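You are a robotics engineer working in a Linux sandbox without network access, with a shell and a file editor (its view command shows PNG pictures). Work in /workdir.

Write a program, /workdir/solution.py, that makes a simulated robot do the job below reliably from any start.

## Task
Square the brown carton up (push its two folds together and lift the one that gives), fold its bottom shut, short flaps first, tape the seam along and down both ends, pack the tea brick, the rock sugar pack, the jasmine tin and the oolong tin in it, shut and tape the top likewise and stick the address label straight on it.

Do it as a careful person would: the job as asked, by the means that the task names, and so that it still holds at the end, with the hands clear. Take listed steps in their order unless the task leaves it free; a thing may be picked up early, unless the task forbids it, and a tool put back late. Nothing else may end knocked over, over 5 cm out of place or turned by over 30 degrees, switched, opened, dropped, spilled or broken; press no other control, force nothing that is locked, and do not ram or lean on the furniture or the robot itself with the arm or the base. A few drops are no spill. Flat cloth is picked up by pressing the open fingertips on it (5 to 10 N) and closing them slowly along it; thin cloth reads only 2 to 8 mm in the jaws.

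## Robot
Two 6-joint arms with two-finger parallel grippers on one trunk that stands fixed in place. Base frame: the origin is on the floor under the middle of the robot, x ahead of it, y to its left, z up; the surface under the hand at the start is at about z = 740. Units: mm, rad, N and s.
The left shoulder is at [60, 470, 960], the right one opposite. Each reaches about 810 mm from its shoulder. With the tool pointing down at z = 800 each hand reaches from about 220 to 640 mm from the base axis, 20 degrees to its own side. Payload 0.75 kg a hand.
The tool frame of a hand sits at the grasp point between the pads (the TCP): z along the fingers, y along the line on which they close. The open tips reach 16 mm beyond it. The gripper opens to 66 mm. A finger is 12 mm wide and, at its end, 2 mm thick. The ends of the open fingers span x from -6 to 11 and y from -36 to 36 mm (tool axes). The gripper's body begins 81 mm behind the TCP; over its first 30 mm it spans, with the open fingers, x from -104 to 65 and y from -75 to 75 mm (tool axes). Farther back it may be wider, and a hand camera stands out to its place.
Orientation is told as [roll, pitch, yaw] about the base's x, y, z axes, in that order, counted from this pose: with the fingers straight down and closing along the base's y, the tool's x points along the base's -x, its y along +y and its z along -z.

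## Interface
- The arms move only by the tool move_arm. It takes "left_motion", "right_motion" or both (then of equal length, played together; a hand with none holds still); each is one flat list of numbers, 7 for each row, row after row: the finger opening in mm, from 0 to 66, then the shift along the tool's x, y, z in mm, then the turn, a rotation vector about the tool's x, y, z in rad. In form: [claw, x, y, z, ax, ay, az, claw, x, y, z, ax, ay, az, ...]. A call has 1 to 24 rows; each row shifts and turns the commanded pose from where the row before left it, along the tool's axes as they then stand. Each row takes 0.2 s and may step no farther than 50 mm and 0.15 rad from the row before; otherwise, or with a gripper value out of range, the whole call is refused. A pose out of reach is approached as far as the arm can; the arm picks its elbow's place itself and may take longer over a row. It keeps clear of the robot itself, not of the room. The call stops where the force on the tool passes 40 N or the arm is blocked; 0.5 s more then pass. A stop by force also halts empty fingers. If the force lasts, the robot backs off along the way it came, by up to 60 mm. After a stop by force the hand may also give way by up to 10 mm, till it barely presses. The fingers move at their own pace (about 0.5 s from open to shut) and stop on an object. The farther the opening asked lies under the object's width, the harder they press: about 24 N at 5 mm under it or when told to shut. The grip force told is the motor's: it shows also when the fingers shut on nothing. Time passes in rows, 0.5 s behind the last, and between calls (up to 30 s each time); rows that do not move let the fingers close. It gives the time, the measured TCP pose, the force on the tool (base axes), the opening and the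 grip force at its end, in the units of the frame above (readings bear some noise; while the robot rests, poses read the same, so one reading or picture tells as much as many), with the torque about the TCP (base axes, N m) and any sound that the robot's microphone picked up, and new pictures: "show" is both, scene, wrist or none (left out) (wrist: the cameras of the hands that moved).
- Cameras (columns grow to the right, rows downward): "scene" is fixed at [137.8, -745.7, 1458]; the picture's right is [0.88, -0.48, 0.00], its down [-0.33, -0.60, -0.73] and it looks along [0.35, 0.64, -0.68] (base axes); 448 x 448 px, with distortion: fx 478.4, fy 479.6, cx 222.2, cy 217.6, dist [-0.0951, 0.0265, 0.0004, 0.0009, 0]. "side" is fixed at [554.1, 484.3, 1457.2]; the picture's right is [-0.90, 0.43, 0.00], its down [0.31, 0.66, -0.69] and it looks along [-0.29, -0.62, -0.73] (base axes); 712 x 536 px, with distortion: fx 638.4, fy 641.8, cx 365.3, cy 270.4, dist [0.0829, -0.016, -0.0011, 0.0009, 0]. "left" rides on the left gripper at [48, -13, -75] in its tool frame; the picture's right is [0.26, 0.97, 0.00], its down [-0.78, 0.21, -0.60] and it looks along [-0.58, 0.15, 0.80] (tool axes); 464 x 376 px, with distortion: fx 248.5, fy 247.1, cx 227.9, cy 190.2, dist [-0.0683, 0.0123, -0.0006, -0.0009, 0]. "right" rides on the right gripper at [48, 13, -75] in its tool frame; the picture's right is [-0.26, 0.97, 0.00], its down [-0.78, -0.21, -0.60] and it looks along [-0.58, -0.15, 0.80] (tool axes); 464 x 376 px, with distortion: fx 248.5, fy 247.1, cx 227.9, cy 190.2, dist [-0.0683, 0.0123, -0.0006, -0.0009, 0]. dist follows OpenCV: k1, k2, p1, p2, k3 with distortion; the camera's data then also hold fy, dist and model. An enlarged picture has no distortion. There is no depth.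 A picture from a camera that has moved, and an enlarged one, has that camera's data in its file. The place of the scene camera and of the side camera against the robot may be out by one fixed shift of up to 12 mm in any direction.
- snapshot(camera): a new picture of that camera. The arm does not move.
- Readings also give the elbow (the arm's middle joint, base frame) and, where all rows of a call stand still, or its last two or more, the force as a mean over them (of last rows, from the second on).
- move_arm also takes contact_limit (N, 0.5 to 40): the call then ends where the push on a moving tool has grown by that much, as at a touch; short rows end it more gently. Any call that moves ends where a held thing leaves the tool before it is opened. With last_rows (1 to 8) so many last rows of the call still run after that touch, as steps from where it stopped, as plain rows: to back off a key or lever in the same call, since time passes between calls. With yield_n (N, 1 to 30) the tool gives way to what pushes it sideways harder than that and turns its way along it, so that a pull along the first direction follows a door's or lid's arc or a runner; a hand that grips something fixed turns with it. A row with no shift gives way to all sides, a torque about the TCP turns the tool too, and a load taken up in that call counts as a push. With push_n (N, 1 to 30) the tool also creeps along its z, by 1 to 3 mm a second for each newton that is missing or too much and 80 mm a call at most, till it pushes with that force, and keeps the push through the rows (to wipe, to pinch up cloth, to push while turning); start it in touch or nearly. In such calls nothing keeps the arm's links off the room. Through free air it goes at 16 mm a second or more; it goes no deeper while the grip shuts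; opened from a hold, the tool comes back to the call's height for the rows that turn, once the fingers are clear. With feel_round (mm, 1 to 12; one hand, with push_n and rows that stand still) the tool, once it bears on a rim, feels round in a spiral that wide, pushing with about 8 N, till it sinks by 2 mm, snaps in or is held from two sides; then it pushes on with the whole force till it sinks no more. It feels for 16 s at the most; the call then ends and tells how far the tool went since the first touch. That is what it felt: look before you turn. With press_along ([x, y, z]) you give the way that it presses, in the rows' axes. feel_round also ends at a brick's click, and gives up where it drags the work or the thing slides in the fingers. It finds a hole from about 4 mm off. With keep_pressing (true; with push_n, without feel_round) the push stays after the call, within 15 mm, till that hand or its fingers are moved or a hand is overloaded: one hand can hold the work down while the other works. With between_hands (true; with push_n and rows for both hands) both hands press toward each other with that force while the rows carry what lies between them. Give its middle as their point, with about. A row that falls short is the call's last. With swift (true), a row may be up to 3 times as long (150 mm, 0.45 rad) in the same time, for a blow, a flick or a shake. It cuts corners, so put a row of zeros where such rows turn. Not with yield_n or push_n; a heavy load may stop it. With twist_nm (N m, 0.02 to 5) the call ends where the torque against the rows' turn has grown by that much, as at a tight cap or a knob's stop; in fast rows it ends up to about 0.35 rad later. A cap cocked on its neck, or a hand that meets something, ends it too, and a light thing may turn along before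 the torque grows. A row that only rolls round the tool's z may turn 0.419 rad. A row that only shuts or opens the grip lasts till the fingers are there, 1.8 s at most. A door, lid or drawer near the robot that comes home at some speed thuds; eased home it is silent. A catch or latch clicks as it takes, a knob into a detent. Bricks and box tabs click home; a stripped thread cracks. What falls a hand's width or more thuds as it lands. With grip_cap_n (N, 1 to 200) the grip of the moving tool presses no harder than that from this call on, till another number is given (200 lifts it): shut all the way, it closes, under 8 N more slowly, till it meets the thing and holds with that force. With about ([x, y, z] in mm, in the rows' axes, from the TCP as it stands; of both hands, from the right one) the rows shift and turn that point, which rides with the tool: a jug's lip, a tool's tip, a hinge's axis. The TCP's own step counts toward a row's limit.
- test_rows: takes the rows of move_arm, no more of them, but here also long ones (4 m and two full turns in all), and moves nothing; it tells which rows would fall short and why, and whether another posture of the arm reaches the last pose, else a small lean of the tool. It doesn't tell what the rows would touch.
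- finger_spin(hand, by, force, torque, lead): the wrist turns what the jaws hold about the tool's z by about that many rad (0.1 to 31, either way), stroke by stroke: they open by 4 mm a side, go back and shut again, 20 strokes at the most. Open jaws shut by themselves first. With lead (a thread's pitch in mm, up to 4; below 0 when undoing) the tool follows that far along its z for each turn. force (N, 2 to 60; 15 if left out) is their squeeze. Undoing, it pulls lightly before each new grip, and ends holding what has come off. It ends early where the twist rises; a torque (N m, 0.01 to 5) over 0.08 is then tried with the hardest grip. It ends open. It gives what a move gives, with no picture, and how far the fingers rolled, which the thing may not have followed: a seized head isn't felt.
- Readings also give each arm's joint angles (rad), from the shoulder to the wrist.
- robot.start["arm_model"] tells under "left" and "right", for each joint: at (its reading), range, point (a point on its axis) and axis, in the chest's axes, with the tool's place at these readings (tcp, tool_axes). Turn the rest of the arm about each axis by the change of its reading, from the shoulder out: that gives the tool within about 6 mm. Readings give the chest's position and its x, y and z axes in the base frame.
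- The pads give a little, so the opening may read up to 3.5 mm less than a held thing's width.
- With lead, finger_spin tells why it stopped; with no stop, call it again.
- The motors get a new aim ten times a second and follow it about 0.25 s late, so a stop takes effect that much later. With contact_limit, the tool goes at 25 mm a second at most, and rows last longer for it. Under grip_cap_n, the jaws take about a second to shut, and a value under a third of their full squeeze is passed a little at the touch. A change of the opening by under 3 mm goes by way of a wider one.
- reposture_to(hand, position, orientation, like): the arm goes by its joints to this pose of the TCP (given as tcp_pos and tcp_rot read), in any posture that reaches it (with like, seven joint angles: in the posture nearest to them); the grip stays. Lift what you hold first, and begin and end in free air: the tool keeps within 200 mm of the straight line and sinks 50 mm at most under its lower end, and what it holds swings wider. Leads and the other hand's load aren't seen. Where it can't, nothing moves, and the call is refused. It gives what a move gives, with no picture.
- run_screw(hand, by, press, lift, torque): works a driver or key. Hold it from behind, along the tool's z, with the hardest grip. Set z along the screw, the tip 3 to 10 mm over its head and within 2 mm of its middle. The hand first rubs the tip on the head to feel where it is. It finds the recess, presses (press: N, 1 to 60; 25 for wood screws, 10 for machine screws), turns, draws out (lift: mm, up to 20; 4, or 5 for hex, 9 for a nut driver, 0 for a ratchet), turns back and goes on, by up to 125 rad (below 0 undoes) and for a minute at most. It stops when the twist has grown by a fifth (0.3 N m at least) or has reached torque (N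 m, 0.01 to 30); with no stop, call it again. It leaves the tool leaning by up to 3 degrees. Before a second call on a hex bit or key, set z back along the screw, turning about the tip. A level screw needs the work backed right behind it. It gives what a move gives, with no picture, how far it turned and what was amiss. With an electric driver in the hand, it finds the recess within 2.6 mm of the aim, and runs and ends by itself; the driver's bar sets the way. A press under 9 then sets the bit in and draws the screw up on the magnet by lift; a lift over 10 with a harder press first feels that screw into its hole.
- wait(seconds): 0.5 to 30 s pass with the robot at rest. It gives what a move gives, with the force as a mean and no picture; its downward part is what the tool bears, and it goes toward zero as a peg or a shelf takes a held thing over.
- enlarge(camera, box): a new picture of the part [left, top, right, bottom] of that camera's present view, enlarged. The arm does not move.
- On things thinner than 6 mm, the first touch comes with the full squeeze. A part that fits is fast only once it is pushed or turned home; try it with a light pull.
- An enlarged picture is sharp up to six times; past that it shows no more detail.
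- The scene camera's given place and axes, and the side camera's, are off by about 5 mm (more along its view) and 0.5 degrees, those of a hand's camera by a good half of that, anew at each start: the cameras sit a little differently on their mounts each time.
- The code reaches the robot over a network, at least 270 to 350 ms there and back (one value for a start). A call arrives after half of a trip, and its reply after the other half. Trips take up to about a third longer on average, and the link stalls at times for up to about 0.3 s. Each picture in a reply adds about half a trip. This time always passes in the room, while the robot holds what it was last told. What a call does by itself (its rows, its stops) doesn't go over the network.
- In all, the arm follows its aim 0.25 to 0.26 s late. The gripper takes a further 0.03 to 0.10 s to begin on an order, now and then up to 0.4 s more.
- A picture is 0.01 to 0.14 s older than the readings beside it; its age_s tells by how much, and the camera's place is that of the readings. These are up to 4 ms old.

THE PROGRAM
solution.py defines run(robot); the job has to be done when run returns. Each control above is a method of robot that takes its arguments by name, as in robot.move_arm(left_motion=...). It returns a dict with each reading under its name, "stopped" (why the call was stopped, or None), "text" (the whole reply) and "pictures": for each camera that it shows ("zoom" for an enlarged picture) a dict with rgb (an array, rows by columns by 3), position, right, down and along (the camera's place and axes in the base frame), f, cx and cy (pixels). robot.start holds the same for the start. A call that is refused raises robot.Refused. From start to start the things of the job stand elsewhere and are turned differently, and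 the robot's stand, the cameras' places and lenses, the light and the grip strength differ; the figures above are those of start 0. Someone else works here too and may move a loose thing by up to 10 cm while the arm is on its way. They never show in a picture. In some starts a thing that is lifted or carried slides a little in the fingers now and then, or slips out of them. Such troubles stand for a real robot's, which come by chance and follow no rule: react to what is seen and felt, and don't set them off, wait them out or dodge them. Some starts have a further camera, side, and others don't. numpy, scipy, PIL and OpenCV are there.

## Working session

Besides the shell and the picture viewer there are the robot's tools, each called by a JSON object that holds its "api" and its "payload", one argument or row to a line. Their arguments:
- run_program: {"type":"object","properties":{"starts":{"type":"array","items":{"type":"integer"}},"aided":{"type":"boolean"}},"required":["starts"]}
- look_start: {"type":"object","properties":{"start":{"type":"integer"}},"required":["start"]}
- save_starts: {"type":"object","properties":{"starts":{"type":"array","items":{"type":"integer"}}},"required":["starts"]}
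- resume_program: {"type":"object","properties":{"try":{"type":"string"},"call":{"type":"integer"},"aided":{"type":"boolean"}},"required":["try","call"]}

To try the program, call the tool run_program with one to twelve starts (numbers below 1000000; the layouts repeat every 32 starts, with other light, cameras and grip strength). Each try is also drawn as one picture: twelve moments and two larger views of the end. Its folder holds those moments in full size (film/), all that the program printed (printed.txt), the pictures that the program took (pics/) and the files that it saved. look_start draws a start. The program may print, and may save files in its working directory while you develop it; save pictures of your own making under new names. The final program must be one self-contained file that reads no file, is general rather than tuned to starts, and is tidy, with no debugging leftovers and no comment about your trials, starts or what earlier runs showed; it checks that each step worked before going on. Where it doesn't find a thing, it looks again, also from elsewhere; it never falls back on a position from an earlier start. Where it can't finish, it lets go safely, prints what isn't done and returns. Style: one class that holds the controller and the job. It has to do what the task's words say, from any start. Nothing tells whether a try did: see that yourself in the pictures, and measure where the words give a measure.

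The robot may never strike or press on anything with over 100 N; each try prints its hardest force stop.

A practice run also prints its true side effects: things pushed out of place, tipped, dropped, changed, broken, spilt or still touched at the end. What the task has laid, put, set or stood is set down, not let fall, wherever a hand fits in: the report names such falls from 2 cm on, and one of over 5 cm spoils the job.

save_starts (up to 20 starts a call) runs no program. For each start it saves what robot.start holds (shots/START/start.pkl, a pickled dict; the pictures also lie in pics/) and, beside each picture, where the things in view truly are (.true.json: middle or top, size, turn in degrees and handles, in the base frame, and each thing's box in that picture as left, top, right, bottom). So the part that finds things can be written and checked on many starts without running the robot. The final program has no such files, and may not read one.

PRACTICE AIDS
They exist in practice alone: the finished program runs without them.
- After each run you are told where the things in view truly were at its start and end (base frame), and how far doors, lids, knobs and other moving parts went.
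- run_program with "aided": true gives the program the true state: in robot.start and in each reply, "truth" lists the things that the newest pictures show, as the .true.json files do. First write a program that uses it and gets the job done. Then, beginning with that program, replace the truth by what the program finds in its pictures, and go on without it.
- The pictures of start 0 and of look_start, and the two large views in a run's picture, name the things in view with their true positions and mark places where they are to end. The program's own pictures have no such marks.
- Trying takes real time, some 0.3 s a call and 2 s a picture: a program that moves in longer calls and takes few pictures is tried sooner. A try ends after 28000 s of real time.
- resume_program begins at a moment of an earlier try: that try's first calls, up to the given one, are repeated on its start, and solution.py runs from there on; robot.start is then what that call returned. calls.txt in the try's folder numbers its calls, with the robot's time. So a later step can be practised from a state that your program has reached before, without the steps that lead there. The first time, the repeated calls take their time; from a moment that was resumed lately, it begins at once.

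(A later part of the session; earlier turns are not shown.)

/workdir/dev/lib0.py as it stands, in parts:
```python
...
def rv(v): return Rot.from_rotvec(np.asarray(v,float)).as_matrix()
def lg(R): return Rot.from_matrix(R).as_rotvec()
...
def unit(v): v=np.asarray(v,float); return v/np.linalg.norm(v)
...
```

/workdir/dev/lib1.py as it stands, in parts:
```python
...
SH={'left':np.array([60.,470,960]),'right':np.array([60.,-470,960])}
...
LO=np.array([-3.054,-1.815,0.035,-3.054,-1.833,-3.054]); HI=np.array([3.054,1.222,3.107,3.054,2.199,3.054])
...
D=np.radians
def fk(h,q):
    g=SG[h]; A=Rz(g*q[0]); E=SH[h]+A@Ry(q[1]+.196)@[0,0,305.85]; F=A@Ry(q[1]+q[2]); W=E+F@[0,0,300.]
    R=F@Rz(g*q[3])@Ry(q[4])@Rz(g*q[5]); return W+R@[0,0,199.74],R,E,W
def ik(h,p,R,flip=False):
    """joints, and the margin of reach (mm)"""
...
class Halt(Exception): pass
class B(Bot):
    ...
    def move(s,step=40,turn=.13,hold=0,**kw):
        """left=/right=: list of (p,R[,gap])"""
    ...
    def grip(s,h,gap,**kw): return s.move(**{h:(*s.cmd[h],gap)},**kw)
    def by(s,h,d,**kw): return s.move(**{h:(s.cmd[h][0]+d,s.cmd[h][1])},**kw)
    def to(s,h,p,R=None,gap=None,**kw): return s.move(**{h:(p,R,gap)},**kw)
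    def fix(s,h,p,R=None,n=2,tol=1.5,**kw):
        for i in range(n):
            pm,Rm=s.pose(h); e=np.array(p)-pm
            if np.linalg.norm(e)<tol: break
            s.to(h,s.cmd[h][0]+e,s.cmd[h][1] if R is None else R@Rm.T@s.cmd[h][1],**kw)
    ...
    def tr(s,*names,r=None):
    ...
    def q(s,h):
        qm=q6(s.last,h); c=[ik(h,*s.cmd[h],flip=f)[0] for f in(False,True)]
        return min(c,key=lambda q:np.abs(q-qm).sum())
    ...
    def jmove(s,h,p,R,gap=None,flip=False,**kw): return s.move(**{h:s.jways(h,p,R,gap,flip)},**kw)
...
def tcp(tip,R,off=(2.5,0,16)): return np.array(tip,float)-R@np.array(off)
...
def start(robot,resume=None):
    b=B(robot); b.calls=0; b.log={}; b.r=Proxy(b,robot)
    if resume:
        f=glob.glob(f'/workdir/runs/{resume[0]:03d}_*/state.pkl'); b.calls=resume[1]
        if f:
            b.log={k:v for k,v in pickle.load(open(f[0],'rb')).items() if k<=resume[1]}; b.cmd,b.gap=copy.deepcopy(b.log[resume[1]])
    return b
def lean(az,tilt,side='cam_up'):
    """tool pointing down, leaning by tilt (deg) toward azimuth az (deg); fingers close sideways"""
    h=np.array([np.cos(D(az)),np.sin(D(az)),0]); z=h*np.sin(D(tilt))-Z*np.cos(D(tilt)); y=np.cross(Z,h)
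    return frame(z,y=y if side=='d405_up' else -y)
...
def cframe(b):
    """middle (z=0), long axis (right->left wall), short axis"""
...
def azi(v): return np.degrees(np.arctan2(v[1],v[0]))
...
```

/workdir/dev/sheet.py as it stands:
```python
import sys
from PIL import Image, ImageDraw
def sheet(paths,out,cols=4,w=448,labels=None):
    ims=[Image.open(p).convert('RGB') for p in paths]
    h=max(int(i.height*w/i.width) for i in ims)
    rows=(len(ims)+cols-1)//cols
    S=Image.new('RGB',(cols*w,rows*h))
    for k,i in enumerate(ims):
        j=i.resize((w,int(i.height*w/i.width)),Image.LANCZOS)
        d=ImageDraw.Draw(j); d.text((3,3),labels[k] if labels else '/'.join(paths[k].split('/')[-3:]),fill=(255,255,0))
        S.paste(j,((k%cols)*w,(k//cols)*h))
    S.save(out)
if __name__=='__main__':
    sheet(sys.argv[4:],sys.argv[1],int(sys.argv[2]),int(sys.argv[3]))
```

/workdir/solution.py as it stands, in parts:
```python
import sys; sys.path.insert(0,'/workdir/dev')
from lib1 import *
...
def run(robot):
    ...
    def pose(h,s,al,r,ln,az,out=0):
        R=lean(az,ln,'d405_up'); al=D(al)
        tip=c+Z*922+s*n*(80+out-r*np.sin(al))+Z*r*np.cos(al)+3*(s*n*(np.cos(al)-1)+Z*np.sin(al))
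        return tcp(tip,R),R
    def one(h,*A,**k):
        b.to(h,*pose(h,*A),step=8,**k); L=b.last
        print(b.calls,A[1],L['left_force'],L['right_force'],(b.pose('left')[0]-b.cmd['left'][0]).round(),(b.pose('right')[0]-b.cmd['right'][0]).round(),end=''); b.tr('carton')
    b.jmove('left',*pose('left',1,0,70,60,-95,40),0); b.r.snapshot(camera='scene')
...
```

{"api": "resume_program", "payload": {
  "try": "029_start7",
  "call": 132,
  "aided": true
}}

```text
start 7: the program ran to its end; ended at 298 s after 16 calls; force stops 0; side effects: parcel back bottom is still touched; picture: runs/030_start7/film.png
truly, at the start (base frame, mm): brown carton middle [420.0, -190.0, 742.0], turned -90.0 degrees; tea brick middle [449.0, 41.0, 753.0], turned 155.0 degrees; brown carton inside top [375.0, -190.0, 823.0], turned -90.0 degrees; rock sugar pack middle [527.0, 179.0, 758.0], turned -177.0 degrees; jasmine tin middle [410.0, 151.0, 760.0], turned 84.0 degrees; oolong tin middle [618.0, -65.0, 760.0], turned -180.0 degrees; address label middle [583.0, 60.0, 815.0], turned -90.0 degrees; brown carton front bottom flap middle [329.0, -190.0, 742.0], turned to 0.0 degrees (shut 90.0, open 0.0); brown carton left bottom flap middle [333.0, -160.0, 748.0], turned to 0.0 degrees (shut 90.0, open 0.0); brown carton back bottom flap middle [329.0, -350.0, 751.0], turned to 0.0 degrees (shut 90.0, open 0.0); brown carton left wall middle [420.0, -160.0, 748.0], turned to 2.0 degrees (shut 90.0, open 0.0); brown carton back wall middle [420.0, -350.0, 751.0], turned to 178.0 degrees (shut 90.0, open 0.0); brown carton right bottom flap middle [333.0, -380.0, 745.0], turned to -0.0 degrees (shut 90.0, open 0.0); brown carton right wall middle [420.0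, -380.0, 745.0], turned to 2.0 degrees (shut 90.0, open 0.0); brown carton left top flap middle [507.0, -160.0, 748.0], turned to 0.0 degrees (shut 90.0, open 0.0); brown carton front top flap middle [511.0, -190.0, 742.0], turned to 0.0 degrees (shut 90.0, open 0.0)
truly, at the end (base frame, mm): brown carton middle [314.0, -244.0, 871.0], turned -31.0 degrees; tea brick middle [449.0, 41.0, 753.0], turned 155.0 degrees; brown carton inside top [356.0, -174.0, 916.0], turned -31.0 degrees; rock sugar pack middle [527.0, 179.0, 758.0], turned -177.0 degrees; oolong tin middle [618.0, -65.0, 760.0], turned -180.0 degrees; address label middle [583.0, 60.0, 815.0], turned -90.0 degrees; brown carton back bottom flap middle [398.0, -107.0, 963.0], turned to 3.2 degrees (shut 90.0, open 0.0); brown carton back wall middle [399.0, -105.0, 871.0], turned to 90.6 degrees (shut 90.0, open 0.0); brown carton right bottom flap middle [419.0, -211.0, 929.0], turned to 75.2 degrees (shut 90.0, open 0.0); brown carton front bottom flap middle [314.0, -243.0, 963.0], turned to 1.4 degrees (shut 90.0, open 0.0); brown carton left bottom flap middle [294.0, -137.0, 930.0], turned to 72.7 degrees (shut 90.0, open 0.0); brown carton back top flap middle [400.0, -104.0, 780.0], turned to -1.7 degrees (shut 90.0, open 0.0); brown carton right wall middle [453.0, -232.0, 871.0], turned to 89.4 degrees (shut 90.0, open 0.0); brown carton left wall middle [261.0, -117.0, 871.0], turned to 89.4 degrees (shut 90.0, open 0.0); brown carton right top flap middle [452.0, -232.0, 784.0], turned to -0.0 degrees (shut 90.0, open 0.0); brown carton left top flap middle [261.0, -117.0, 784.0], turned to 1.0 degrees (shut 90.0, open 0.0)
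truly, parts that move: brown carton front bottom flap turns from 90 (shut) to 0 (open) degrees: 0 at the start, -2.2 to 2.1 on the way, 1.4 at the end; brown carton left bottom flap turns from 90 (shut) to 0 (open) degrees: 0 at the start, 0 to 110.3 on the way, 72.7 at the end; brown carton back bottom flap turns from 90 (shut) to 0 (open) degrees: 0 at the start, -1.5 to 15.2 on the way, 3.2 at the end; brown carton left wall turns from 90 (shut) to 0 (open) degrees: 2 at the start, 2 to 92.3 on the way, 89.4 at the end; brown carton back wall turns from 90 (shut) to 0 (open) degrees: 178 at the start, 87.7 to 178 on the way, 90.6 at the end; brown carton right bottom flap turns from 90 (shut) to 0 (open) degrees: -0 at the start, -0 to 122.5 on the way, 75.2 at the end; brown carton right wall turns from 90 (shut) to 0 (open) degrees: 2 at the start, 2 to 92.3 on the way, 89.4 at the end; brown carton left top flap turns from 90 (shut) to 0 (open) degrees: 0 at the start, 0 to 1 on the way, 1 at the end
 r t 279.7 p [ 383.  -167.2  894.3] e [5.4 2.6 7.8] r [ 0.6 -0.9  0. ] F [0.4, 1.0, 6.8] M [-0.24, 0.2, 0.05] g 65.9 0.0 
   carton ([353.0, -204.0, 871.0], -26.0, 90) BB=-1.4 BT=1.2 BW=92.5 FB=-1.4 LB=108.9 LW=87.5 RB=120.2 RW=87.5
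138 0 [-4.4, 4.3, -0.4] [1.9, 1.0, 9.1] [ 1.  3. -0.] [5. 3. 7.]   carton ([353.0, -204.0, 871.0], -26.0, 90) BB=-1.2 BT=1.2 BW=92.5 FB=-1.9 LB=109.3 LW=87.5 RB=120.7 RW=87.5
139 15 [-4.4, 7.1, 0.7] [1.0, -0.5, 6.3] [7. 8. 2.] [5. 2. 7.]   carton ([353.0, -205.0, 871.0], -26.0, 90) BB=6.7 BT=0.9 BW=92.6 FB=-1.9 FT=0.9 LB=109.5 LW=87.4 RB=120.9 RW=87.4
140 30 [-3.5, 8.7, 2.6] [-0.9, -1.3, 4.2] [15. 11.  5.] [5. 1. 6.]   carton ([352.0, -206.0, 871.0], -26.0, 90) BB=12.5 BW=92.6 FB=-1.7 FT=1.7 LB=109.6 LW=87.4 RB=121.3 RW=87.4
141 45 [-1.9, 8.9, 3.9] [0.3, -2.6, 3.7] [20. 14.  9.] [5. 0. 4.]   carton ([350.0, -210.0, 871.0], -27.0, 90) BB=14.6 BW=92.2 FB=-1.5 FT=3.4 LB=110.2 LW=87.8 RB=122.5 RW=87.8
142 60 [-1.2, 7.8, 6.0] [0.6, -3.0, 4.2] [22. 14. 12.] [ 5. -1.  4.]   carton ([346.0, -216.0, 871.0], -29.0, 90) BB=15.2 BW=89.9 FT=4.8 LB=110.2 LW=90.1 RB=122.1 RW=90.1
145 75 [0.4, 5.4, 4.5] [-0.2, -2.9, -2.1] [20. 12.  9.] [ -0.  -5. -11.]   carton ([331.0, -228.0, 871.0], -34.0, 90) BB=7.6 BT=-0.6 BW=87.7 FB=1.2 FT=1.8 LB=105.1 LW=92.3 RB=120.9 RW=92.3
146 90 [2.8, 3.3, 4.9] [0.0, -1.8, -0.2] [22. 11. 11.] [ 0. -5. -9.]   carton ([328.0, -230.0, 871.0], -34.0, 90) BB=6.3 BT=-1.2 BW=87.7 FB=1.3 FT=2.5 LB=103.4 LW=92.3 RB=120.4 RW=92.3
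147 105 [2.6, 1.3, 3.5] [0.1, -0.9, -0.4] [21. 10.  9.] [ 1. -4. -8.]   carton ([326.0, -232.0, 871.0], -34.0, 90) BB=3.7 BT=-2.1 BW=87.7 FB=2.1 FT=3.7 LB=102.4 LW=92.3 RB=119.7 RW=92.3
   carton ([314.0, -244.0, 871.0], -31.0, 90) BB=3.2 BT=-1.7 BW=90.6 FB=1.4 LB=72.7 LT=1 LW=89.4 RB=75.2 RW=89.4
```

```bash
cd /workdir && cat > dev/e1.py <<'E'
import sys; sys.path.insert(0,'/workdir/dev')
from lib1 import *
@guarded
def run(robot):
    b=start(robot,(29,132)); b.r.snapshot(camera='scene'); b.by('right',-Z*8,step=10,show='scene'); b.tr('carton')
    c,a,n=cframe(b); print(c,a,n)
    def rep(tag):
        L=b.last; print(b.calls,tag,L['left_force'],L['right_force'],(b.pose('left')[0]-b.cmd['left'][0]).round(),(b.pose('right')[0]-b.cmd['right'][0]).round(),L['left_finger_gap'],end=''); b.tr('carton')
    R=lean(azi(-a),60,'d405_up'); H=c+n*77+a*75+Z*922; off=Z*52+n*1.5
    p=H+off
    b.jmove('left',p-R[:,2]*75,R,45); b.fix('left',p-R[:,2]*75,n=1); b.by('left',R[:,2]*75,step=15); b.fix('left',p,n=1); b.grip('left',0,show='scene'); rep('pinch')
    ax=np.cross(Z,-n)
    for al in(15,30,45,60,75):
        Q=rv(ax*D(al)); b.to('left',H+Q@off-Z*3,Q@R,step=10,turn=.09); rep(al)
    b.r.snapshot(camera='scene')
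    b.by('right',Z*140,show='scene'); rep('right out')
    for al in(60,40):
        Q=rv(ax*D(al)); b.to('left',H+Q@off,Q@R,step=10,turn=.09); rep(al)
    b.grip('left',30); b.by('left',-b.cmd['left'][1][:,2]*80,step=15,show='scene'); rep('free')
E
cp dev/e1.py solution.py
```

```text
(no output)
```

{"api": "resume_program", "payload": {
  "try": "029_start7",
  "call": 132,
  "aided": true
}}

```text
start 7: the program ran to its end; ended at 306 s after 18 calls; force stops 0; side effects: none; picture: runs/031_start7/film.png
truly, at the start (base frame, mm): brown carton middle [420.0, -190.0, 742.0], turned -90.0 degrees; tea brick middle [449.0, 41.0, 753.0], turned 155.0 degrees; brown carton inside top [375.0, -190.0, 823.0], turned -90.0 degrees; rock sugar pack middle [527.0, 179.0, 758.0], turned -177.0 degrees; jasmine tin middle [410.0, 151.0, 760.0], turned 84.0 degrees; oolong tin middle [618.0, -65.0, 760.0], turned -180.0 degrees; address label middle [583.0, 60.0, 815.0], turned -90.0 degrees; brown carton front bottom flap middle [329.0, -190.0, 742.0], turned to 0.0 degrees (shut 90.0, open 0.0); brown carton left bottom flap middle [333.0, -160.0, 748.0], turned to 0.0 degrees (shut 90.0, open 0.0); brown carton back bottom flap middle [329.0, -350.0, 751.0], turned to 0.0 degrees (shut 90.0, open 0.0); brown carton left wall middle [420.0, -160.0, 748.0], turned to 2.0 degrees (shut 90.0, open 0.0); brown carton back wall middle [420.0, -350.0, 751.0], turned to 178.0 degrees (shut 90.0, open 0.0); brown carton right bottom flap middle [333.0, -380.0, 745.0], turned to -0.0 degrees (shut 90.0, open 0.0); brown carton right wall middle [420.0, -380.0, 745.0], turned to 2.0 degrees (shut 90.0, open 0.0); brown carton left top flap middle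 [507.0, -160.0, 748.0], turned to 0.0 degrees (shut 90.0, open 0.0); brown carton front top flap middle [511.0, -190.0, 742.0], turned to 0.0 degrees (shut 90.0, open 0.0)
truly, at the end (base frame, mm): brown carton middle [350.0, -216.0, 871.0], turned -28.0 degrees; tea brick middle [449.0, 41.0, 753.0], turned 155.0 degrees; brown carton inside top [388.0, -144.0, 916.0], turned -28.0 degrees; rock sugar pack middle [527.0, 179.0, 758.0], turned -177.0 degrees; oolong tin middle [618.0, -65.0, 760.0], turned -180.0 degrees; address label middle [583.0, 60.0, 815.0], turned -90.0 degrees; brown carton front bottom flap middle [349.0, -216.0, 963.0], turned to -0.3 degrees (shut 90.0, open 0.0); brown carton left bottom flap middle [326.0, -112.0, 923.0], turned to 83.6 degrees (shut 90.0, open 0.0); brown carton left wall middle [291.0, -92.0, 871.0], turned to 88.2 degrees (shut 90.0, open 0.0); brown carton back bottom flap middle [419.0, -95.0, 955.0], turned to 36.9 degrees (shut 90.0, open 0.0); brown carton right bottom flap middle [453.0, -177.0, 920.0], turned to 88.1 degrees (shut 90.0, open 0.0); brown carton back wall middle [430.0, -73.0, 871.0], turned to 91.8 degrees (shut 90.0, open 0.0); brown carton left top flap middle [291.0, -93.0, 784.0], turned to 1.0 degrees (shut 90.0, open 0.0); brown carton right wall middle [489.0, -197.0, 871.0], turned to 88.2 degrees (shut 90.0, open 0.0); brown carton back top flap middle [430.0, -74.0, 780.0], turned to 0.4 degrees (shut 90.0, open 0.0); brown carton front top flap middle [350.0, -215.0, 780.0], turned to 1.6 degrees (shut 90.0, open 0.0)
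truly, parts that move: brown carton front bottom flap turns from 90 (shut) to 0 (open) degrees: 0 at the start, -0.3 to 0 on the way, -0.3 at the end; brown carton left bottom flap turns from 90 (shut) to 0 (open) degrees: 0 at the start, 0 to 103.5 on the way, 83.6 at the end; brown carton back bottom flap turns from 90 (shut) to 0 (open) degrees: 0 at the start, -1.4 to 69.9 on the way, 36.9 at the end; brown carton left wall turns from 90 (shut) to 0 (open) degrees: 2 at the start, 2 to 88.2 on the way, 88.2 at the end; brown carton back wall turns from 90 (shut) to 0 (open) degrees: 178 at the start, 91.8 to 178 on the way, 91.8 at the end; brown carton right bottom flap turns from 90 (shut) to 0 (open) degrees: -0 at the start, -0 to 111.1 on the way, 88.1 at the end; brown carton right wall turns from 90 (shut) to 0 (open) degrees: 2 at the start, 2 to 88.2 on the way, 88.2 at the end; brown carton left top flap turns from 90 (shut) to 0 (open) degrees: 0 at the start, 0 to 1 on the way, 1 at the end
   carton ([354.0, -204.0, 871.0], -26.0, 90) BB=-1.4 BT=1.2 BW=92.4 LB=102 LW=87.6 RB=109.5 RW=87.6
[ 392. -132.    0.] [-0.9   0.44  0.  ] [ 0.44  0.9  -0.  ]
139 pinch [-1.9, 6.4, -0.2] [1.7, -2.5, 3.7] [3. 4. 0.] [ 6. -0.  4.] 2.6   carton ([353.0, -210.0, 871.0], -26.0, 90) BT=1 BW=92.5 FT=1.3 LB=102.9 LW=87.5 RB=110.6 RW=87.5
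140 15 [-1.7, 5.2, 3.0] [1.4, -2.8, 3.2] [6. 4. 6.] [ 6. -0.  4.] 2.6   carton ([353.0, -210.0, 871.0], -26.0, 90) BB=11.8 BT=0.9 BW=92.5 FT=1.3 LB=103.1 LW=87.5 RB=110.8 RW=87.5
141 30 [-2.9, 8.9, 5.0] [0.5, -2.2, 4.1] [6. 5. 8.] [ 6. -1.  3.] 2.6   carton ([353.0, -210.0, 871.0], -26.0, 90) BB=26.6 BT=0.8 BW=92.5 FT=1.4 LB=103.2 LW=87.5 RB=110.8 RW=87.5
142 45 [-3.6, 11.2, 5.5] [0.2, -2.8, 3.4] [5. 3. 9.] [ 6. -1.  3.] 2.6   carton ([353.0, -210.0, 871.0], -26.0, 90) BB=42.9 BT=0.6 BW=92.5 FT=1.5 LB=103.2 LW=87.5 RB=110.9 RW=87.5
143 60 [-2.1, 7.1, 6.4] [0.3, -2.2, 3.5] [ 3.  3. 10.] [ 6. -1.  3.] 2.6   carton ([353.0, -210.0, 871.0], -26.0, 90) BB=58.4 BW=92.5 FT=1.5 LB=103.3 LW=87.5 RB=111 RW=87.5
144 75 [-2.8, 7.4, 8.5] [0.5, -2.6, 3.0] [ 3.  2. 13.] [ 6. -2.  3.] 2.6   carton ([353.0, -212.0, 871.0], -26.0, 90) BB=69.9 BW=92.3 FT=1.7 LB=103.5 LT=1 LW=87.7 RB=111.1 RW=87.7
146 right out [-0.5, 2.2, 8.3] [-0.1, 0.3, -2.0] [ 1. -1. 14.] [  1.  -1. -10.] 2.9   carton ([350.0, -216.0, 872.0], -27.0, 90) BB=69.3 BW=91.9 FT=3.6 LB=87.8 LT=1 LW=88.1 RB=89.1 RW=88.1
147 60 [2.0, -7.6, 4.5] [0.8, -0.3, -2.7] [ 2. -3.  5.] [ 1. -1. -9.] 2.6   carton ([350.0, -216.0, 871.0], -28.0, 90) BB=60.9 BW=91.8 FT=3 LB=87 LT=1 LW=88.2 RB=88.9 RW=88.2
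148 40 [2.3, -6.6, 4.7] [1.4, 0.0, -2.1] [ 3. -3.  4.] [ 1. -1. -8.] 2.6   carton ([349.0, -216.0, 872.0], -28.0, 90) BB=40.9 BW=91.8 FT=1.7 LB=84.4 LT=1 LW=88.2 RB=88.2 RW=88.2
150 free [0.5, -7.0, -1.0] [-0.7, -0.4, -1.5] [  3.  -2. -11.] [ 1. -1. -7.] 30.4   carton ([350.0, -216.0, 871.0], -28.0, 90) BB=36.9 BW=91.8 FT=1.6 LB=83.6 LT=1 LW=88.2 RB=88.1 RW=88.2
```

```bash
cd /workdir && cat > dev/e1.py <<'E'
import sys; sys.path.insert(0,'/workdir/dev')
from lib1 import *
@guarded
def run(robot):
    b=start(robot,(31,150)); b.by('left',[-20,40,40],show='scene')
    c,a,n=cframe(b); print(c,a,n)
    def rep(tag):
        L=b.last; print(b.calls,tag,L['left_force'],L['right_force'],(b.pose('left')[0]-b.cmd['left'][0]).round(),(b.pose('right')[0]-b.cmd['right'][0]).round(),L['left_finger_gap'],end=''); b.tr('carton')
    def pose(s,al,r,ln,az,out=0):
        R=lean(az,ln,'d405_up'); al=D(al)
        tip=c+Z*922+s*n*(80+out-r*np.sin(al))+Z*r*np.cos(al)+3*(s*n*(np.cos(al)-1)+Z*np.sin(al))
        return tcp(tip,R),R
    b.by('right',-n*110); b.jmove('right',*pose(-1,0,62,55,azi(n),30),0)
    b.jmove('left',*pose(1,10,70,60,-90,10),0); b.r.snapshot(camera='scene')
    for l,r in((35,0),(45,15),(55,30),(65,45),(75,60),(85,75),(95,90),(105,105)):
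        b.move(left=pose(1,l,60,60,-90),right=pose(-1,r,60,55,azi(n)),step=8); rep(r)
    b.r.snapshot(camera='scene')
    b.move(left=pose(1,60,60,60,-90),right=pose(-1,60,60,55,azi(n)),step=15); b.move(left=pose(1,15,65,60,-90),right=pose(-1,15,65,55,azi(n)),step=15,show='scene'); rep('free')
    c,a,n=cframe(b)
    b.move(left=(b.cmd['left'][0]+Z*60,),right=(b.cmd['right'][0]+Z*60-n*100,))
    R=lean(azi(-a)-15,50,'d405_up'); p=c+a*70
    b.jmove('left',tcp(p+Z*1010,R),R,66); b.fix('left',tcp(p+Z*1000,R),n=1,show='scene'); e=b.cmd['left'][0]-tcp(p+Z*1000,R)
    for z,g in((965,66),(945,66),(930,56),(920,44),(910,44),(900,44),(890,44)):
        b.to('left',tcp(p+Z*z,R)+e,gap=g,step=8); rep(z)
    b.r.snapshot(camera='scene')
E
cp dev/e1.py solution.py
```

```text
(no output)
```

{"api": "resume_program", "payload": {
  "try": "031_start7",
  "call": 150,
  "aided": true
}}

```text
start 7: the program ran to its end; ended at 354 s after 28 calls; force stops 0; side effects: parcel left bottom is still touched; parcel back bottom is still touched; picture: runs/032_start7/film.png
truly, at the start (base frame, mm): brown carton middle [420.0, -190.0, 742.0], turned -90.0 degrees; tea brick middle [449.0, 41.0, 753.0], turned 155.0 degrees; brown carton inside top [375.0, -190.0, 823.0], turned -90.0 degrees; rock sugar pack middle [527.0, 179.0, 758.0], turned -177.0 degrees; jasmine tin middle [410.0, 151.0, 760.0], turned 84.0 degrees; oolong tin middle [618.0, -65.0, 760.0], turned -180.0 degrees; address label middle [583.0, 60.0, 815.0], turned -90.0 degrees; brown carton front bottom flap middle [329.0, -190.0, 742.0], turned to 0.0 degrees (shut 90.0, open 0.0); brown carton left bottom flap middle [333.0, -160.0, 748.0], turned to 0.0 degrees (shut 90.0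, open 0.0); brown carton back bottom flap middle [329.0, -350.0, 751.0], turned to 0.0 degrees (shut 90.0, open 0.0); brown carton left wall middle [420.0, -160.0, 748.0], turned to 2.0 degrees (shut 90.0, open 0.0); brown carton back wall middle [420.0, -350.0, 751.0], turned to 178.0 degrees (shut 90.0, open 0.0); brown carton right bottom flap middle [333.0, -380.0, 745.0], turned to -0.0 degrees (shut 90.0, open 0.0); brown carton right wall middle [420.0, -380.0, 745.0], turned to 2.0 degrees (shut 90.0, open 0.0); brown carton left top flap middle [507.0, -160.0, 748.0], turned to 0.0 degrees (shut 90.0, open 0.0); brown carton front top flap middle [511.0, -190.0, 742.0], turned to 0.0 degrees (shut 90.0, open 0.0)
truly, at the end (base frame, mm): brown carton middle [444.0, -198.0, 871.0], turned -53.0 degrees; tea brick middle [449.0, 41.0, 753.0], turned 155.0 degrees; brown carton inside top [509.0, -149.0, 916.0], turned -53.0 degrees; rock sugar pack middle [527.0, 179.0, 758.0], turned -177.0 degrees; jasmine tin middle [410.0, 151.0, 760.0], turned 84.0 degrees; oolong tin middle [618.0, -65.0, 760.0], turned -180.0 degrees; address label middle [583.0, 60.0, 815.0], turned -90.0 degrees; brown carton left bottom flap middle [467.0, -96.0, 918.0], turned to 90.8 degrees (shut 90.0, open 0.0); brown carton left wall middle [443.0, -62.0, 871.0], turned to 87.6 degrees (shut 90.0, open 0.0); brown carton front bottom flap middle [444.0, -198.0, 963.0], turned to 0.0 degrees (shut 90.0, open 0.0); brown carton back bottom flap middle [546.0, -129.0, 922.0], turned to 90.2 degrees (shut 90.0, open 0.0); brown carton back wall middle [578.0, -104.0, 871.0], turned to 92.4 degrees (shut 90.0, open 0.0); brown carton right bottom flap middle [555.0, -207.0, 918.0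], turned to 89.9 degrees (shut 90.0, open 0.0); brown carton left top flap middle [444.0, -63.0, 784.0], turned to 1.0 degrees (shut 90.0, open 0.0); brown carton front top flap middle [444.0, -199.0, 780.0], turned to -0.8 degrees (shut 90.0, open 0.0); brown carton right wall middle [579.0, -240.0, 871.0], turned to 87.6 degrees (shut 90.0, open 0.0)
truly, parts that move: brown carton front bottom flap turns from 90 (shut) to 0 (open) degrees: 0 at the start, -0.3 to 9 on the way, 0 at the end; brown carton left bottom flap turns from 90 (shut) to 0 (open) degrees: 0 at the start, 0 to 103.5 on the way, 90.8 at the end; brown carton back bottom flap turns from 90 (shut) to 0 (open) degrees: 0 at the start, -1.4 to 90.2 on the way, 90.2 at the end; brown carton left wall turns from 90 (shut) to 0 (open) degrees: 2 at the start, 2 to 88.2 on the way, 87.6 at the end; brown carton back wall turns from 90 (shut) to 0 (open) degrees: 178 at the start, 91.8 to 178 on the way, 92.4 at the end; brown carton right bottom flap turns from 90 (shut) to 0 (open) degrees: -0 at the start, -0 to 111.1 on the way, 89.9 at the end; brown carton right wall turns from 90 (shut) to 0 (open) degrees: 2 at the start, 2 to 88.2 on the way, 87.6 at the end; brown carton left top flap turns from 90 (shut) to 0 (open) degrees: 0 at the start, 0 to 1 on the way, 1 at the end
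0], -46.0, 90) BB=48.1 BT=2.9 BW=92 FB=9 FT=-2.7 LB=85.1 LT=1 LW=88 RB=88.6 RW=88
160 45 [-2.4, 4.1, 3.6] [-5.3, -4.3, 2.2] [8. 5. 5.] [-0. -2.  1.] 0.0   carton ([417.0, -228.0, 871.0], -48.0, 90) BB=60.9 BT=3.2 BW=92.3 FB=4.4 FT=-1.9 LB=86.7 LT=1 LW=87.7 RB=89 RW=87.7
161 60 [-3.4, 4.7, 3.3] [-4.0, -3.6, 2.2] [6. 4. 6.] [-0. -3.  1.] 0.0   carton ([424.0, -221.0, 871.0], -48.0, 90) BB=64.7 BT=3.8 BW=92.4 FB=2.6 FT=-2.1 LB=87.1 LT=1 LW=87.6 RB=89.1 RW=87.6
162 75 [-0.6, 0.5, 1.6] [-2.8, -2.4, 1.5] [4. 2. 3.] [-0. -2.  0.] 0.0   carton ([428.0, -216.0, 871.0], -49.0, 90) BB=36.7 BT=1.7 BW=92.3 FB=1.5 FT=-1.5 LB=82.9 LT=1 LW=87.7 RB=88.4 RW=87.7
163 90 [0.7, -0.8, 1.6] [-1.0, -1.0, 2.7] [5. 3. 3.] [3. 0. 4.] 0.0   carton ([431.0, -211.0, 871.0], -50.0, 90) BB=36.7 BT=1.8 BW=92.3 FB=1.5 FT=-1.5 LB=82.9 LT=1 LW=87.7 RB=88.4 RW=87.7
164 105 [1.8, -0.9, 3.9] [0.3, 1.1, 2.3] [5. 0. 9.] [3. 2. 4.] 0.0   carton ([431.0, -211.0, 871.0], -51.0, 90) BB=36.7 BT=1.7 BW=92.3 FB=1.5 FT=-1.3 LB=91.4 LT=1 LW=87.7 RB=88.4 RW=87.7
167 free [5.3, -5.2, -1.5] [3.4, 2.1, -0.9] [ -1.  -3. -13.] [ 0.  3. -1.] 0.0   carton ([431.0, -211.0, 871.0], -51.0, 90) BB=36.2 BT=1.6 BW=92.3 FB=1.4 FT=-1.3 LB=82.8 LT=1 LW=87.7 RB=88.4 RW=87.7
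171 965 [-0.9, -0.8, 5.5] [1.8, 1.4, -0.2] [ 0. -0. 11.] [-2.  2.  0.] 65.6   carton ([432.0, -210.0, 871.0], -51.0, 90) BB=37.7 BW=92.4 FB=0.6 FT=-1.3 LB=82.9 LT=1 LW=87.6 RB=88.5 RW=87.6
172 945 [1.2, -2.5, 5.3] [1.4, 0.6, 0.8] [-2. -4. 15.] [-2.  2.  0.] 65.6   carton ([441.0, -205.0, 877.0], -51.0, 92) BB=55.5 BW=92.4 FT=-1.3 LB=86 LT=1 LW=87.6 RB=88.9 RW=87.6
173 930 [-1.3, -0.5, 5.6] [2.0, 0.9, 0.2] [-3. -6. 16.] [-2.  2. -0.] 55.4   carton ([440.0, -202.0, 878.0], -52.0, 93) BB=68.1 BW=92.4 FT=-1.3 LB=87.5 LT=1 LW=87.6 RB=89.2 RW=87.6
174 920 [-1.2, -1.4, 6.5] [2.0, 0.5, 0.9] [-4. -7. 14.] [-2.  2. -0.] 44.2   carton ([440.0, -201.0, 871.0], -52.0, 90) BB=75.1 BW=92.4 FT=-0.8 LB=88.2 LT=1 LW=87.6 RB=89.4 RW=87.6
175 910 [-0.2, -2.2, 5.5] [2.0, 1.3, -1.2] [-5. -7. 14.] [-2.  2. -0.] 44.2   carton ([441.0, -199.0, 871.0], -52.0, 90) BB=82.3 BW=92.4 FT=-0.8 LB=88.9 LT=1 LW=87.6 RB=89.5 RW=87.6
176 900 [-1.9, -1.4, 5.7] [2.4, 0.4, 0.2] [-3. -6. 14.] [-2.  2. -0.] 44.2   carton ([443.0, -198.0, 871.0], -53.0, 90) BB=89.4 BW=92.4 FT=-0.8 LB=89.7 LT=1 LW=87.6 RB=89.7 RW=87.6
177 890 [-1.8, 1.9, 9.0] [1.0, 1.0, -0.3] [-2. -7. 23.] [-2.  2. -1.] 44.2   carton ([444.0, -198.0, 871.0], -53.0, 90) BB=90.1 BW=92.4 FT=-0.8 LB=90.6 LT=1 LW=87.6 RB=89.8 RW=87.6
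```

```bash
cd /workdir && head -8 runs/032_start7/printed.txt | cut -c1-230; python dev/sheet.py tmp/s.png 3 450 $(ls runs/032_start7/pics/*_scene.png | tail -6)
```

```text
[ 390.  -144.5    0. ] [-0.88  0.47  0.  ] [ 0.47  0.88 -0.  ]
157 0 [-3.5, 6.5, 0.3] [-2.6, -2.0, 0.3] [4. 4. 1.] [-2. -1. -2.] 0.0   carton ([403.0, -245.0, 871.0], -46.0, 90) BB=42.2 BW=92.4 FT=1.1 LB=83.9 LT=1 LW=87.6 RB=88.6 RW=87.6
158 15 [-3.6, 6.5, 1.9] [-3.5, -4.4, 1.2] [7. 6. 3.] [-1. -3. -1.] 0.0   carton ([403.0, -248.0, 871.0], -45.0, 90) BB=45.6 BW=92.4 FB=2.2 FT=1 LB=84.5 LT=1 LW=87.6 RB=88.7 RW=87.6
159 30 [-2.1, 9.9, 5.5] [-5.3, -7.6, 5.3] [19. 12.  9.] [ 3. -6.  2.] 0.0   carton ([409.0, -245.0, 871.0], -46.0, 90) BB=48.1 BT=2.9 BW=92 FB=9 FT=-2.7 LB=85.1 LT=1 LW=88 RB=88.6 RW=88
160 45 [-2.4, 4.1, 3.6] [-5.3, -4.3, 2.2] [8. 5. 5.] [-0. -2.  1.] 0.0   carton ([417.0, -228.0, 871.0], -48.0, 90) BB=60.9 BT=3.2 BW=92.3 FB=4.4 FT=-1.9 LB=86.7 LT=1 LW=87.7 RB=89 RW=87.7
161 60 [-3.4, 4.7, 3.3] [-4.0, -3.6, 2.2] [6. 4. 6.] [-0. -3.  1.] 0.0   carton ([424.0, -221.0, 871.0], -48.0, 90) BB=64.7 BT=3.8 BW=92.4 FB=2.6 FT=-2.1 LB=87.1 LT=1 LW=87.6 RB=89.1 RW=87.6
162 75 [-0.6, 0.5, 1.6] [-2.8, -2.4, 1.5] [4. 2. 3.] [-0. -2.  0.] 0.0   carton ([428.0, -216.0, 871.0], -49.0, 90) BB=36.7 BT=1.7 BW=92.3 FB=1.5 FT=-1.5 LB=82.9 LT=1 LW=87.7 RB=88.4 RW=87.7
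163 90 [0.7, -0.8, 1.6] [-1.0, -1.0, 2.7] [5. 3. 3.] [3. 0. 4.] 0.0   carton ([431.0, -211.0, 871.0], -50.0, 90) BB=36.7 BT=1.8 BW=92.3 FB=1.5 FT=-1.5 LB=82.9 LT=1 LW=87.7 RB=88.4 RW=87.7
```

View /workdir/tmp/s.png

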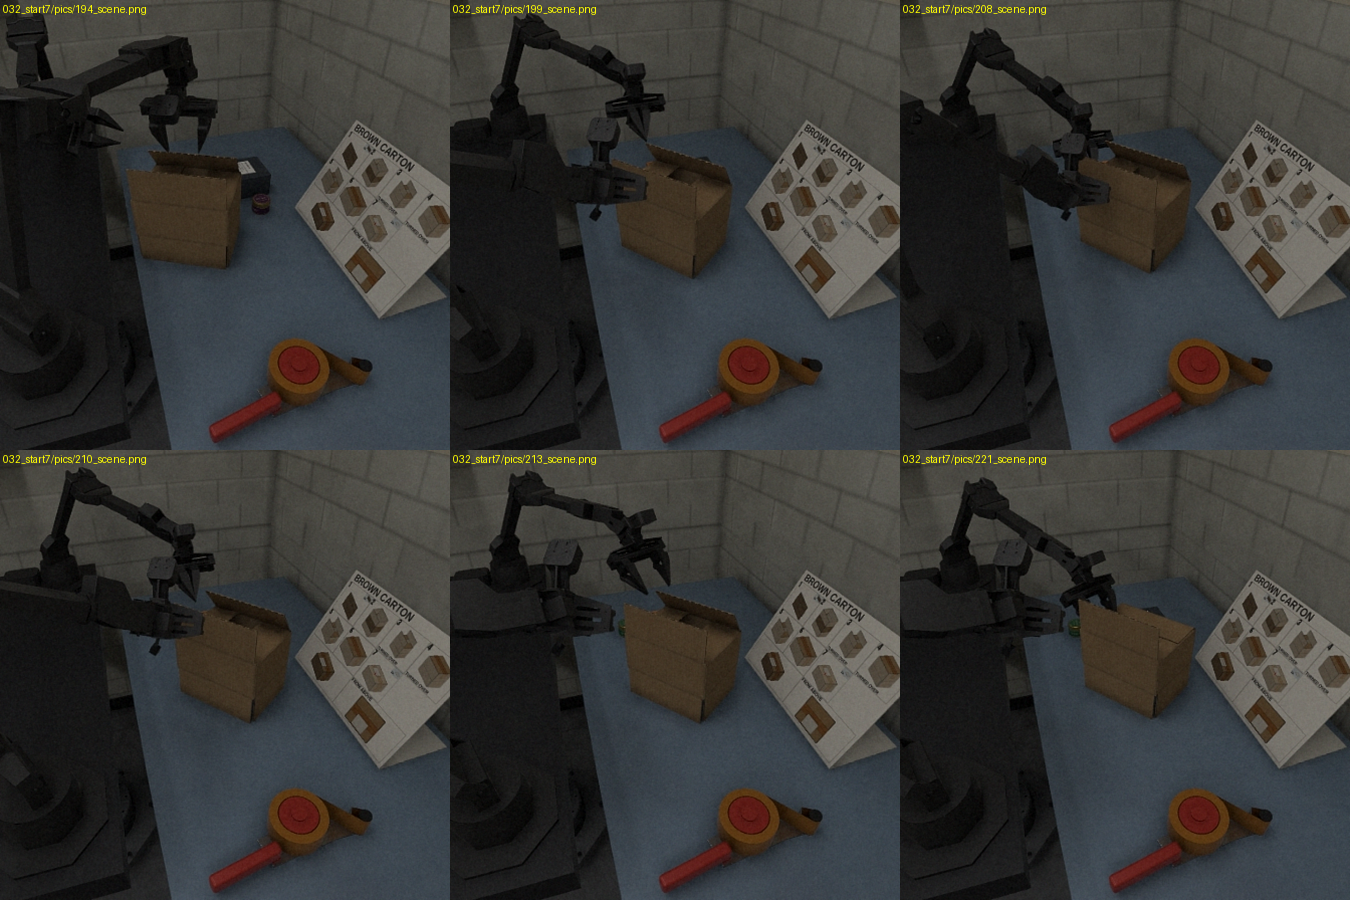

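```bash
cd /workdir && cat > dev/lib2.py <<'E'
from lib1 import *
def corners(lo,hi,n=(2,2,2)):
    return np.stack(np.meshgrid(*[np.linspace(a,b,k) for a,b,k in zip(lo,hi,n)],indexing='ij'),-1).reshape(-1,3)
def handpts(gap):
    g=gap/2
    return np.vstack([corners([-3,-g-2,16],[8,g+2,16],(2,2,1)),corners([-15,-g-14,-15],[14,g+14,-15],(2,2,1)),corners([-27,-g-26,-46],[19,g+26,-46],(2,3,1)),
        corners([-20,-75,-98],[20,75,-72],(2,5,2)),corners([-108,-21,-133],[-65,21,-93]),corners([42,-24,-92],[62,24,-72]),corners([-40,-25,-215],[25,25,-125],(2,2,3))])
def armpts(h,q,gap,load=None):
    p,R,E,W=fk(h,q); P=handpts(gap)
    if load is not None: P=np.vstack([P,load])
    F=W+np.outer([.15,.3,.45,.6],E-W)
    return np.vstack([p+P@R.T,F-Z*35,F])
def boxdist(P,box):
    c,a,half=box; d=P-c; q=np.abs(np.c_[d@a,d@np.cross(a,Z),d[:,2]])-half
    return (np.linalg.norm(np.maximum(q,0),axis=1)+np.minimum(q.max(1),0)).min()
def cbox(c,a,top,half=(112,82)): return (np.array([c[0],c[1],(740+top)/2]),a,np.array([*half,(top-740)/2]))
def okq(q,m): return m>6 and (q>LO+.02).all() and (q<HI-.02).all()
def transit(b,h,p,R,gap=None,boxes=(),load=None,margin=30,flip=False,**kw):
    p=np.array(p,float); p0,R0_=b.cmd[h]; g=max(b.gap[h],gap or 0); q0=b.q(h); q1,m=ik(h,p,R,flip)
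    if not okq(q1,m): print('TRANSIT goal bad',h,q1,m)
    clear=lambda q:min([boxdist(armpts(h,q,g,load),B) for B in boxes]+[armpts(h,q,g,load)[:,2].min()-740])
    def legs(p,R,q):
        out=[]; f=q[4]<0; c0=clear(q); home=unit((SH[h]-p)*[1,1,0])
        for d in[0*Z]+[u*Z-r*R[:,2]+s*home for u in(0,50,100,160) for r in(0,50,100) for s in(0,80,160) if u+r+s]:
            Q=[ik(h,p+d*t,R,f) for t in(.33,.66,1)]
            if all(okq(*k) and np.abs(k[0]-q).max()<1.3 and clear(k[0])>min(margin,c0)-2 for k in Q) or not d.any(): out.append((np.linalg.norm(d),p+d,Q[-1][0],clear(Q[-1][0])))
        return out
    A,Bb=legs(p0,R0_,q0),legs(p,R,q1); best=None
    for la,lb in sorted(((x,y) for x in A for y in Bb),key=lambda t:t[0][0]+t[1][0]):
        n=int(np.abs(lb[2]-la[2]).max()/.08)+2; need=min(margin,la[3]-2,lb[3]-2); c=1e9
        for i in np.argsort(np.abs(np.arange(n+1)-n/2)):
            c=min(c,clear(la[2]+(lb[2]-la[2])*i/n))
            if c<need: break
        if c>=need: best=la,lb; break
    if best is None: print('TRANSIT no way'); raise Halt()
    la,lb=best; ways=[]
    if la[0]: ways.append((la[1],R0_))
    qa,qb=la[2],lb[2]; n=1
    while True:
        W=[fk(h,qa+(qb-qa)*i/n)[:2] for i in range(n+1)]
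        if all(np.linalg.norm(x[0]-y[0])<39 and np.linalg.norm(lg(x[1].T@y[1]))<.125 for x,y in zip(W,W[1:])): break
        n+=1
    ways+=[(x,y,gap) for x,y in W[1:]]
    if lb[0]: ways.append((p,R,gap))
    return b.move(**{h:ways},**kw)
B.transit=transit
def rep2(b,tag=''):
    L=b.last; print(b.calls,tag,L['left_force'],L['right_force'],(b.pose('left')[0]-b.cmd['left'][0]).round(),(b.pose('right')[0]-b.cmd['right'][0]).round(),L['left_finger_gap'],L['right_finger_gap'],end=''); b.tr('carton')
B.rep2=rep2
E
cat > dev/e1.py <<'E'
import sys; sys.path.insert(0,'/workdir/dev')
from lib2 import *
@guarded
def run(robot):
    b=start(robot,(31,146)); 
    c,a,n=cframe(b); print(c,a,n); box=[cbox(c,a,1004)]
    R=lean(azi(-a),60,'d405_up'); H=c+n*77+a*75+Z*922; off=Z*52+n*1.5; ax=np.cross(Z,-n)
    Q=rv(ax*D(50)); b.to('left',H+Q@off-Z*3,Q@R,step=10,turn=.09); b.rep2('50')
    def pose(s,al,r,ln,az,out=0):
        R=lean(az,ln,'d405_up'); al=D(al)
        tip=c+a*10+Z*922+s*n*(80+out-r*np.sin(al))+Z*r*np.cos(al)+3*(s*n*(np.cos(al)-1)+Z*np.sin(al))
        return tcp(tip,R),R
    b.transit('right',*pose(-1,0,62,55,azi(n),35),0,box,show='scene'); b.rep2('at')
    for r in(0,15,30,45,60,75,90,110):
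        b.move(right=pose(-1,r,60,55,azi(n)),step=8); b.rep2(r)
    b.r.snapshot(camera='scene')
    b.grip('left',30); b.by('left',-b.cmd['left'][1][:,2]*80,step=15,show='scene'); b.rep2('free')
    c,a,n=cframe(b); box=[cbox(c,a,995)]
    R=lean(azi(-a)-15,50,'d405_up'); p=c+a*70
    b.transit('left',tcp(p+n*12+Z*1015,R),R,66,box); b.fix('left',tcp(p+n*12+Z*1005,R),n=1,show='scene'); e=b.cmd['left'][0]-tcp(p+n*12+Z*1005,R)
    for z,g,o in((975,66,12),(950,66,6),(930,56,0),(920,44,0),(910,44,0),(900,44,0)):
        b.to('left',tcp(p+Z*z+n*o,R)+e,gap=g,step=8); b.rep2(z)
    b.by('right',Z*80-n*60,show='scene'); b.rep2('alone')
E
cp dev/e1.py solution.py
```

```text
(no output)
```

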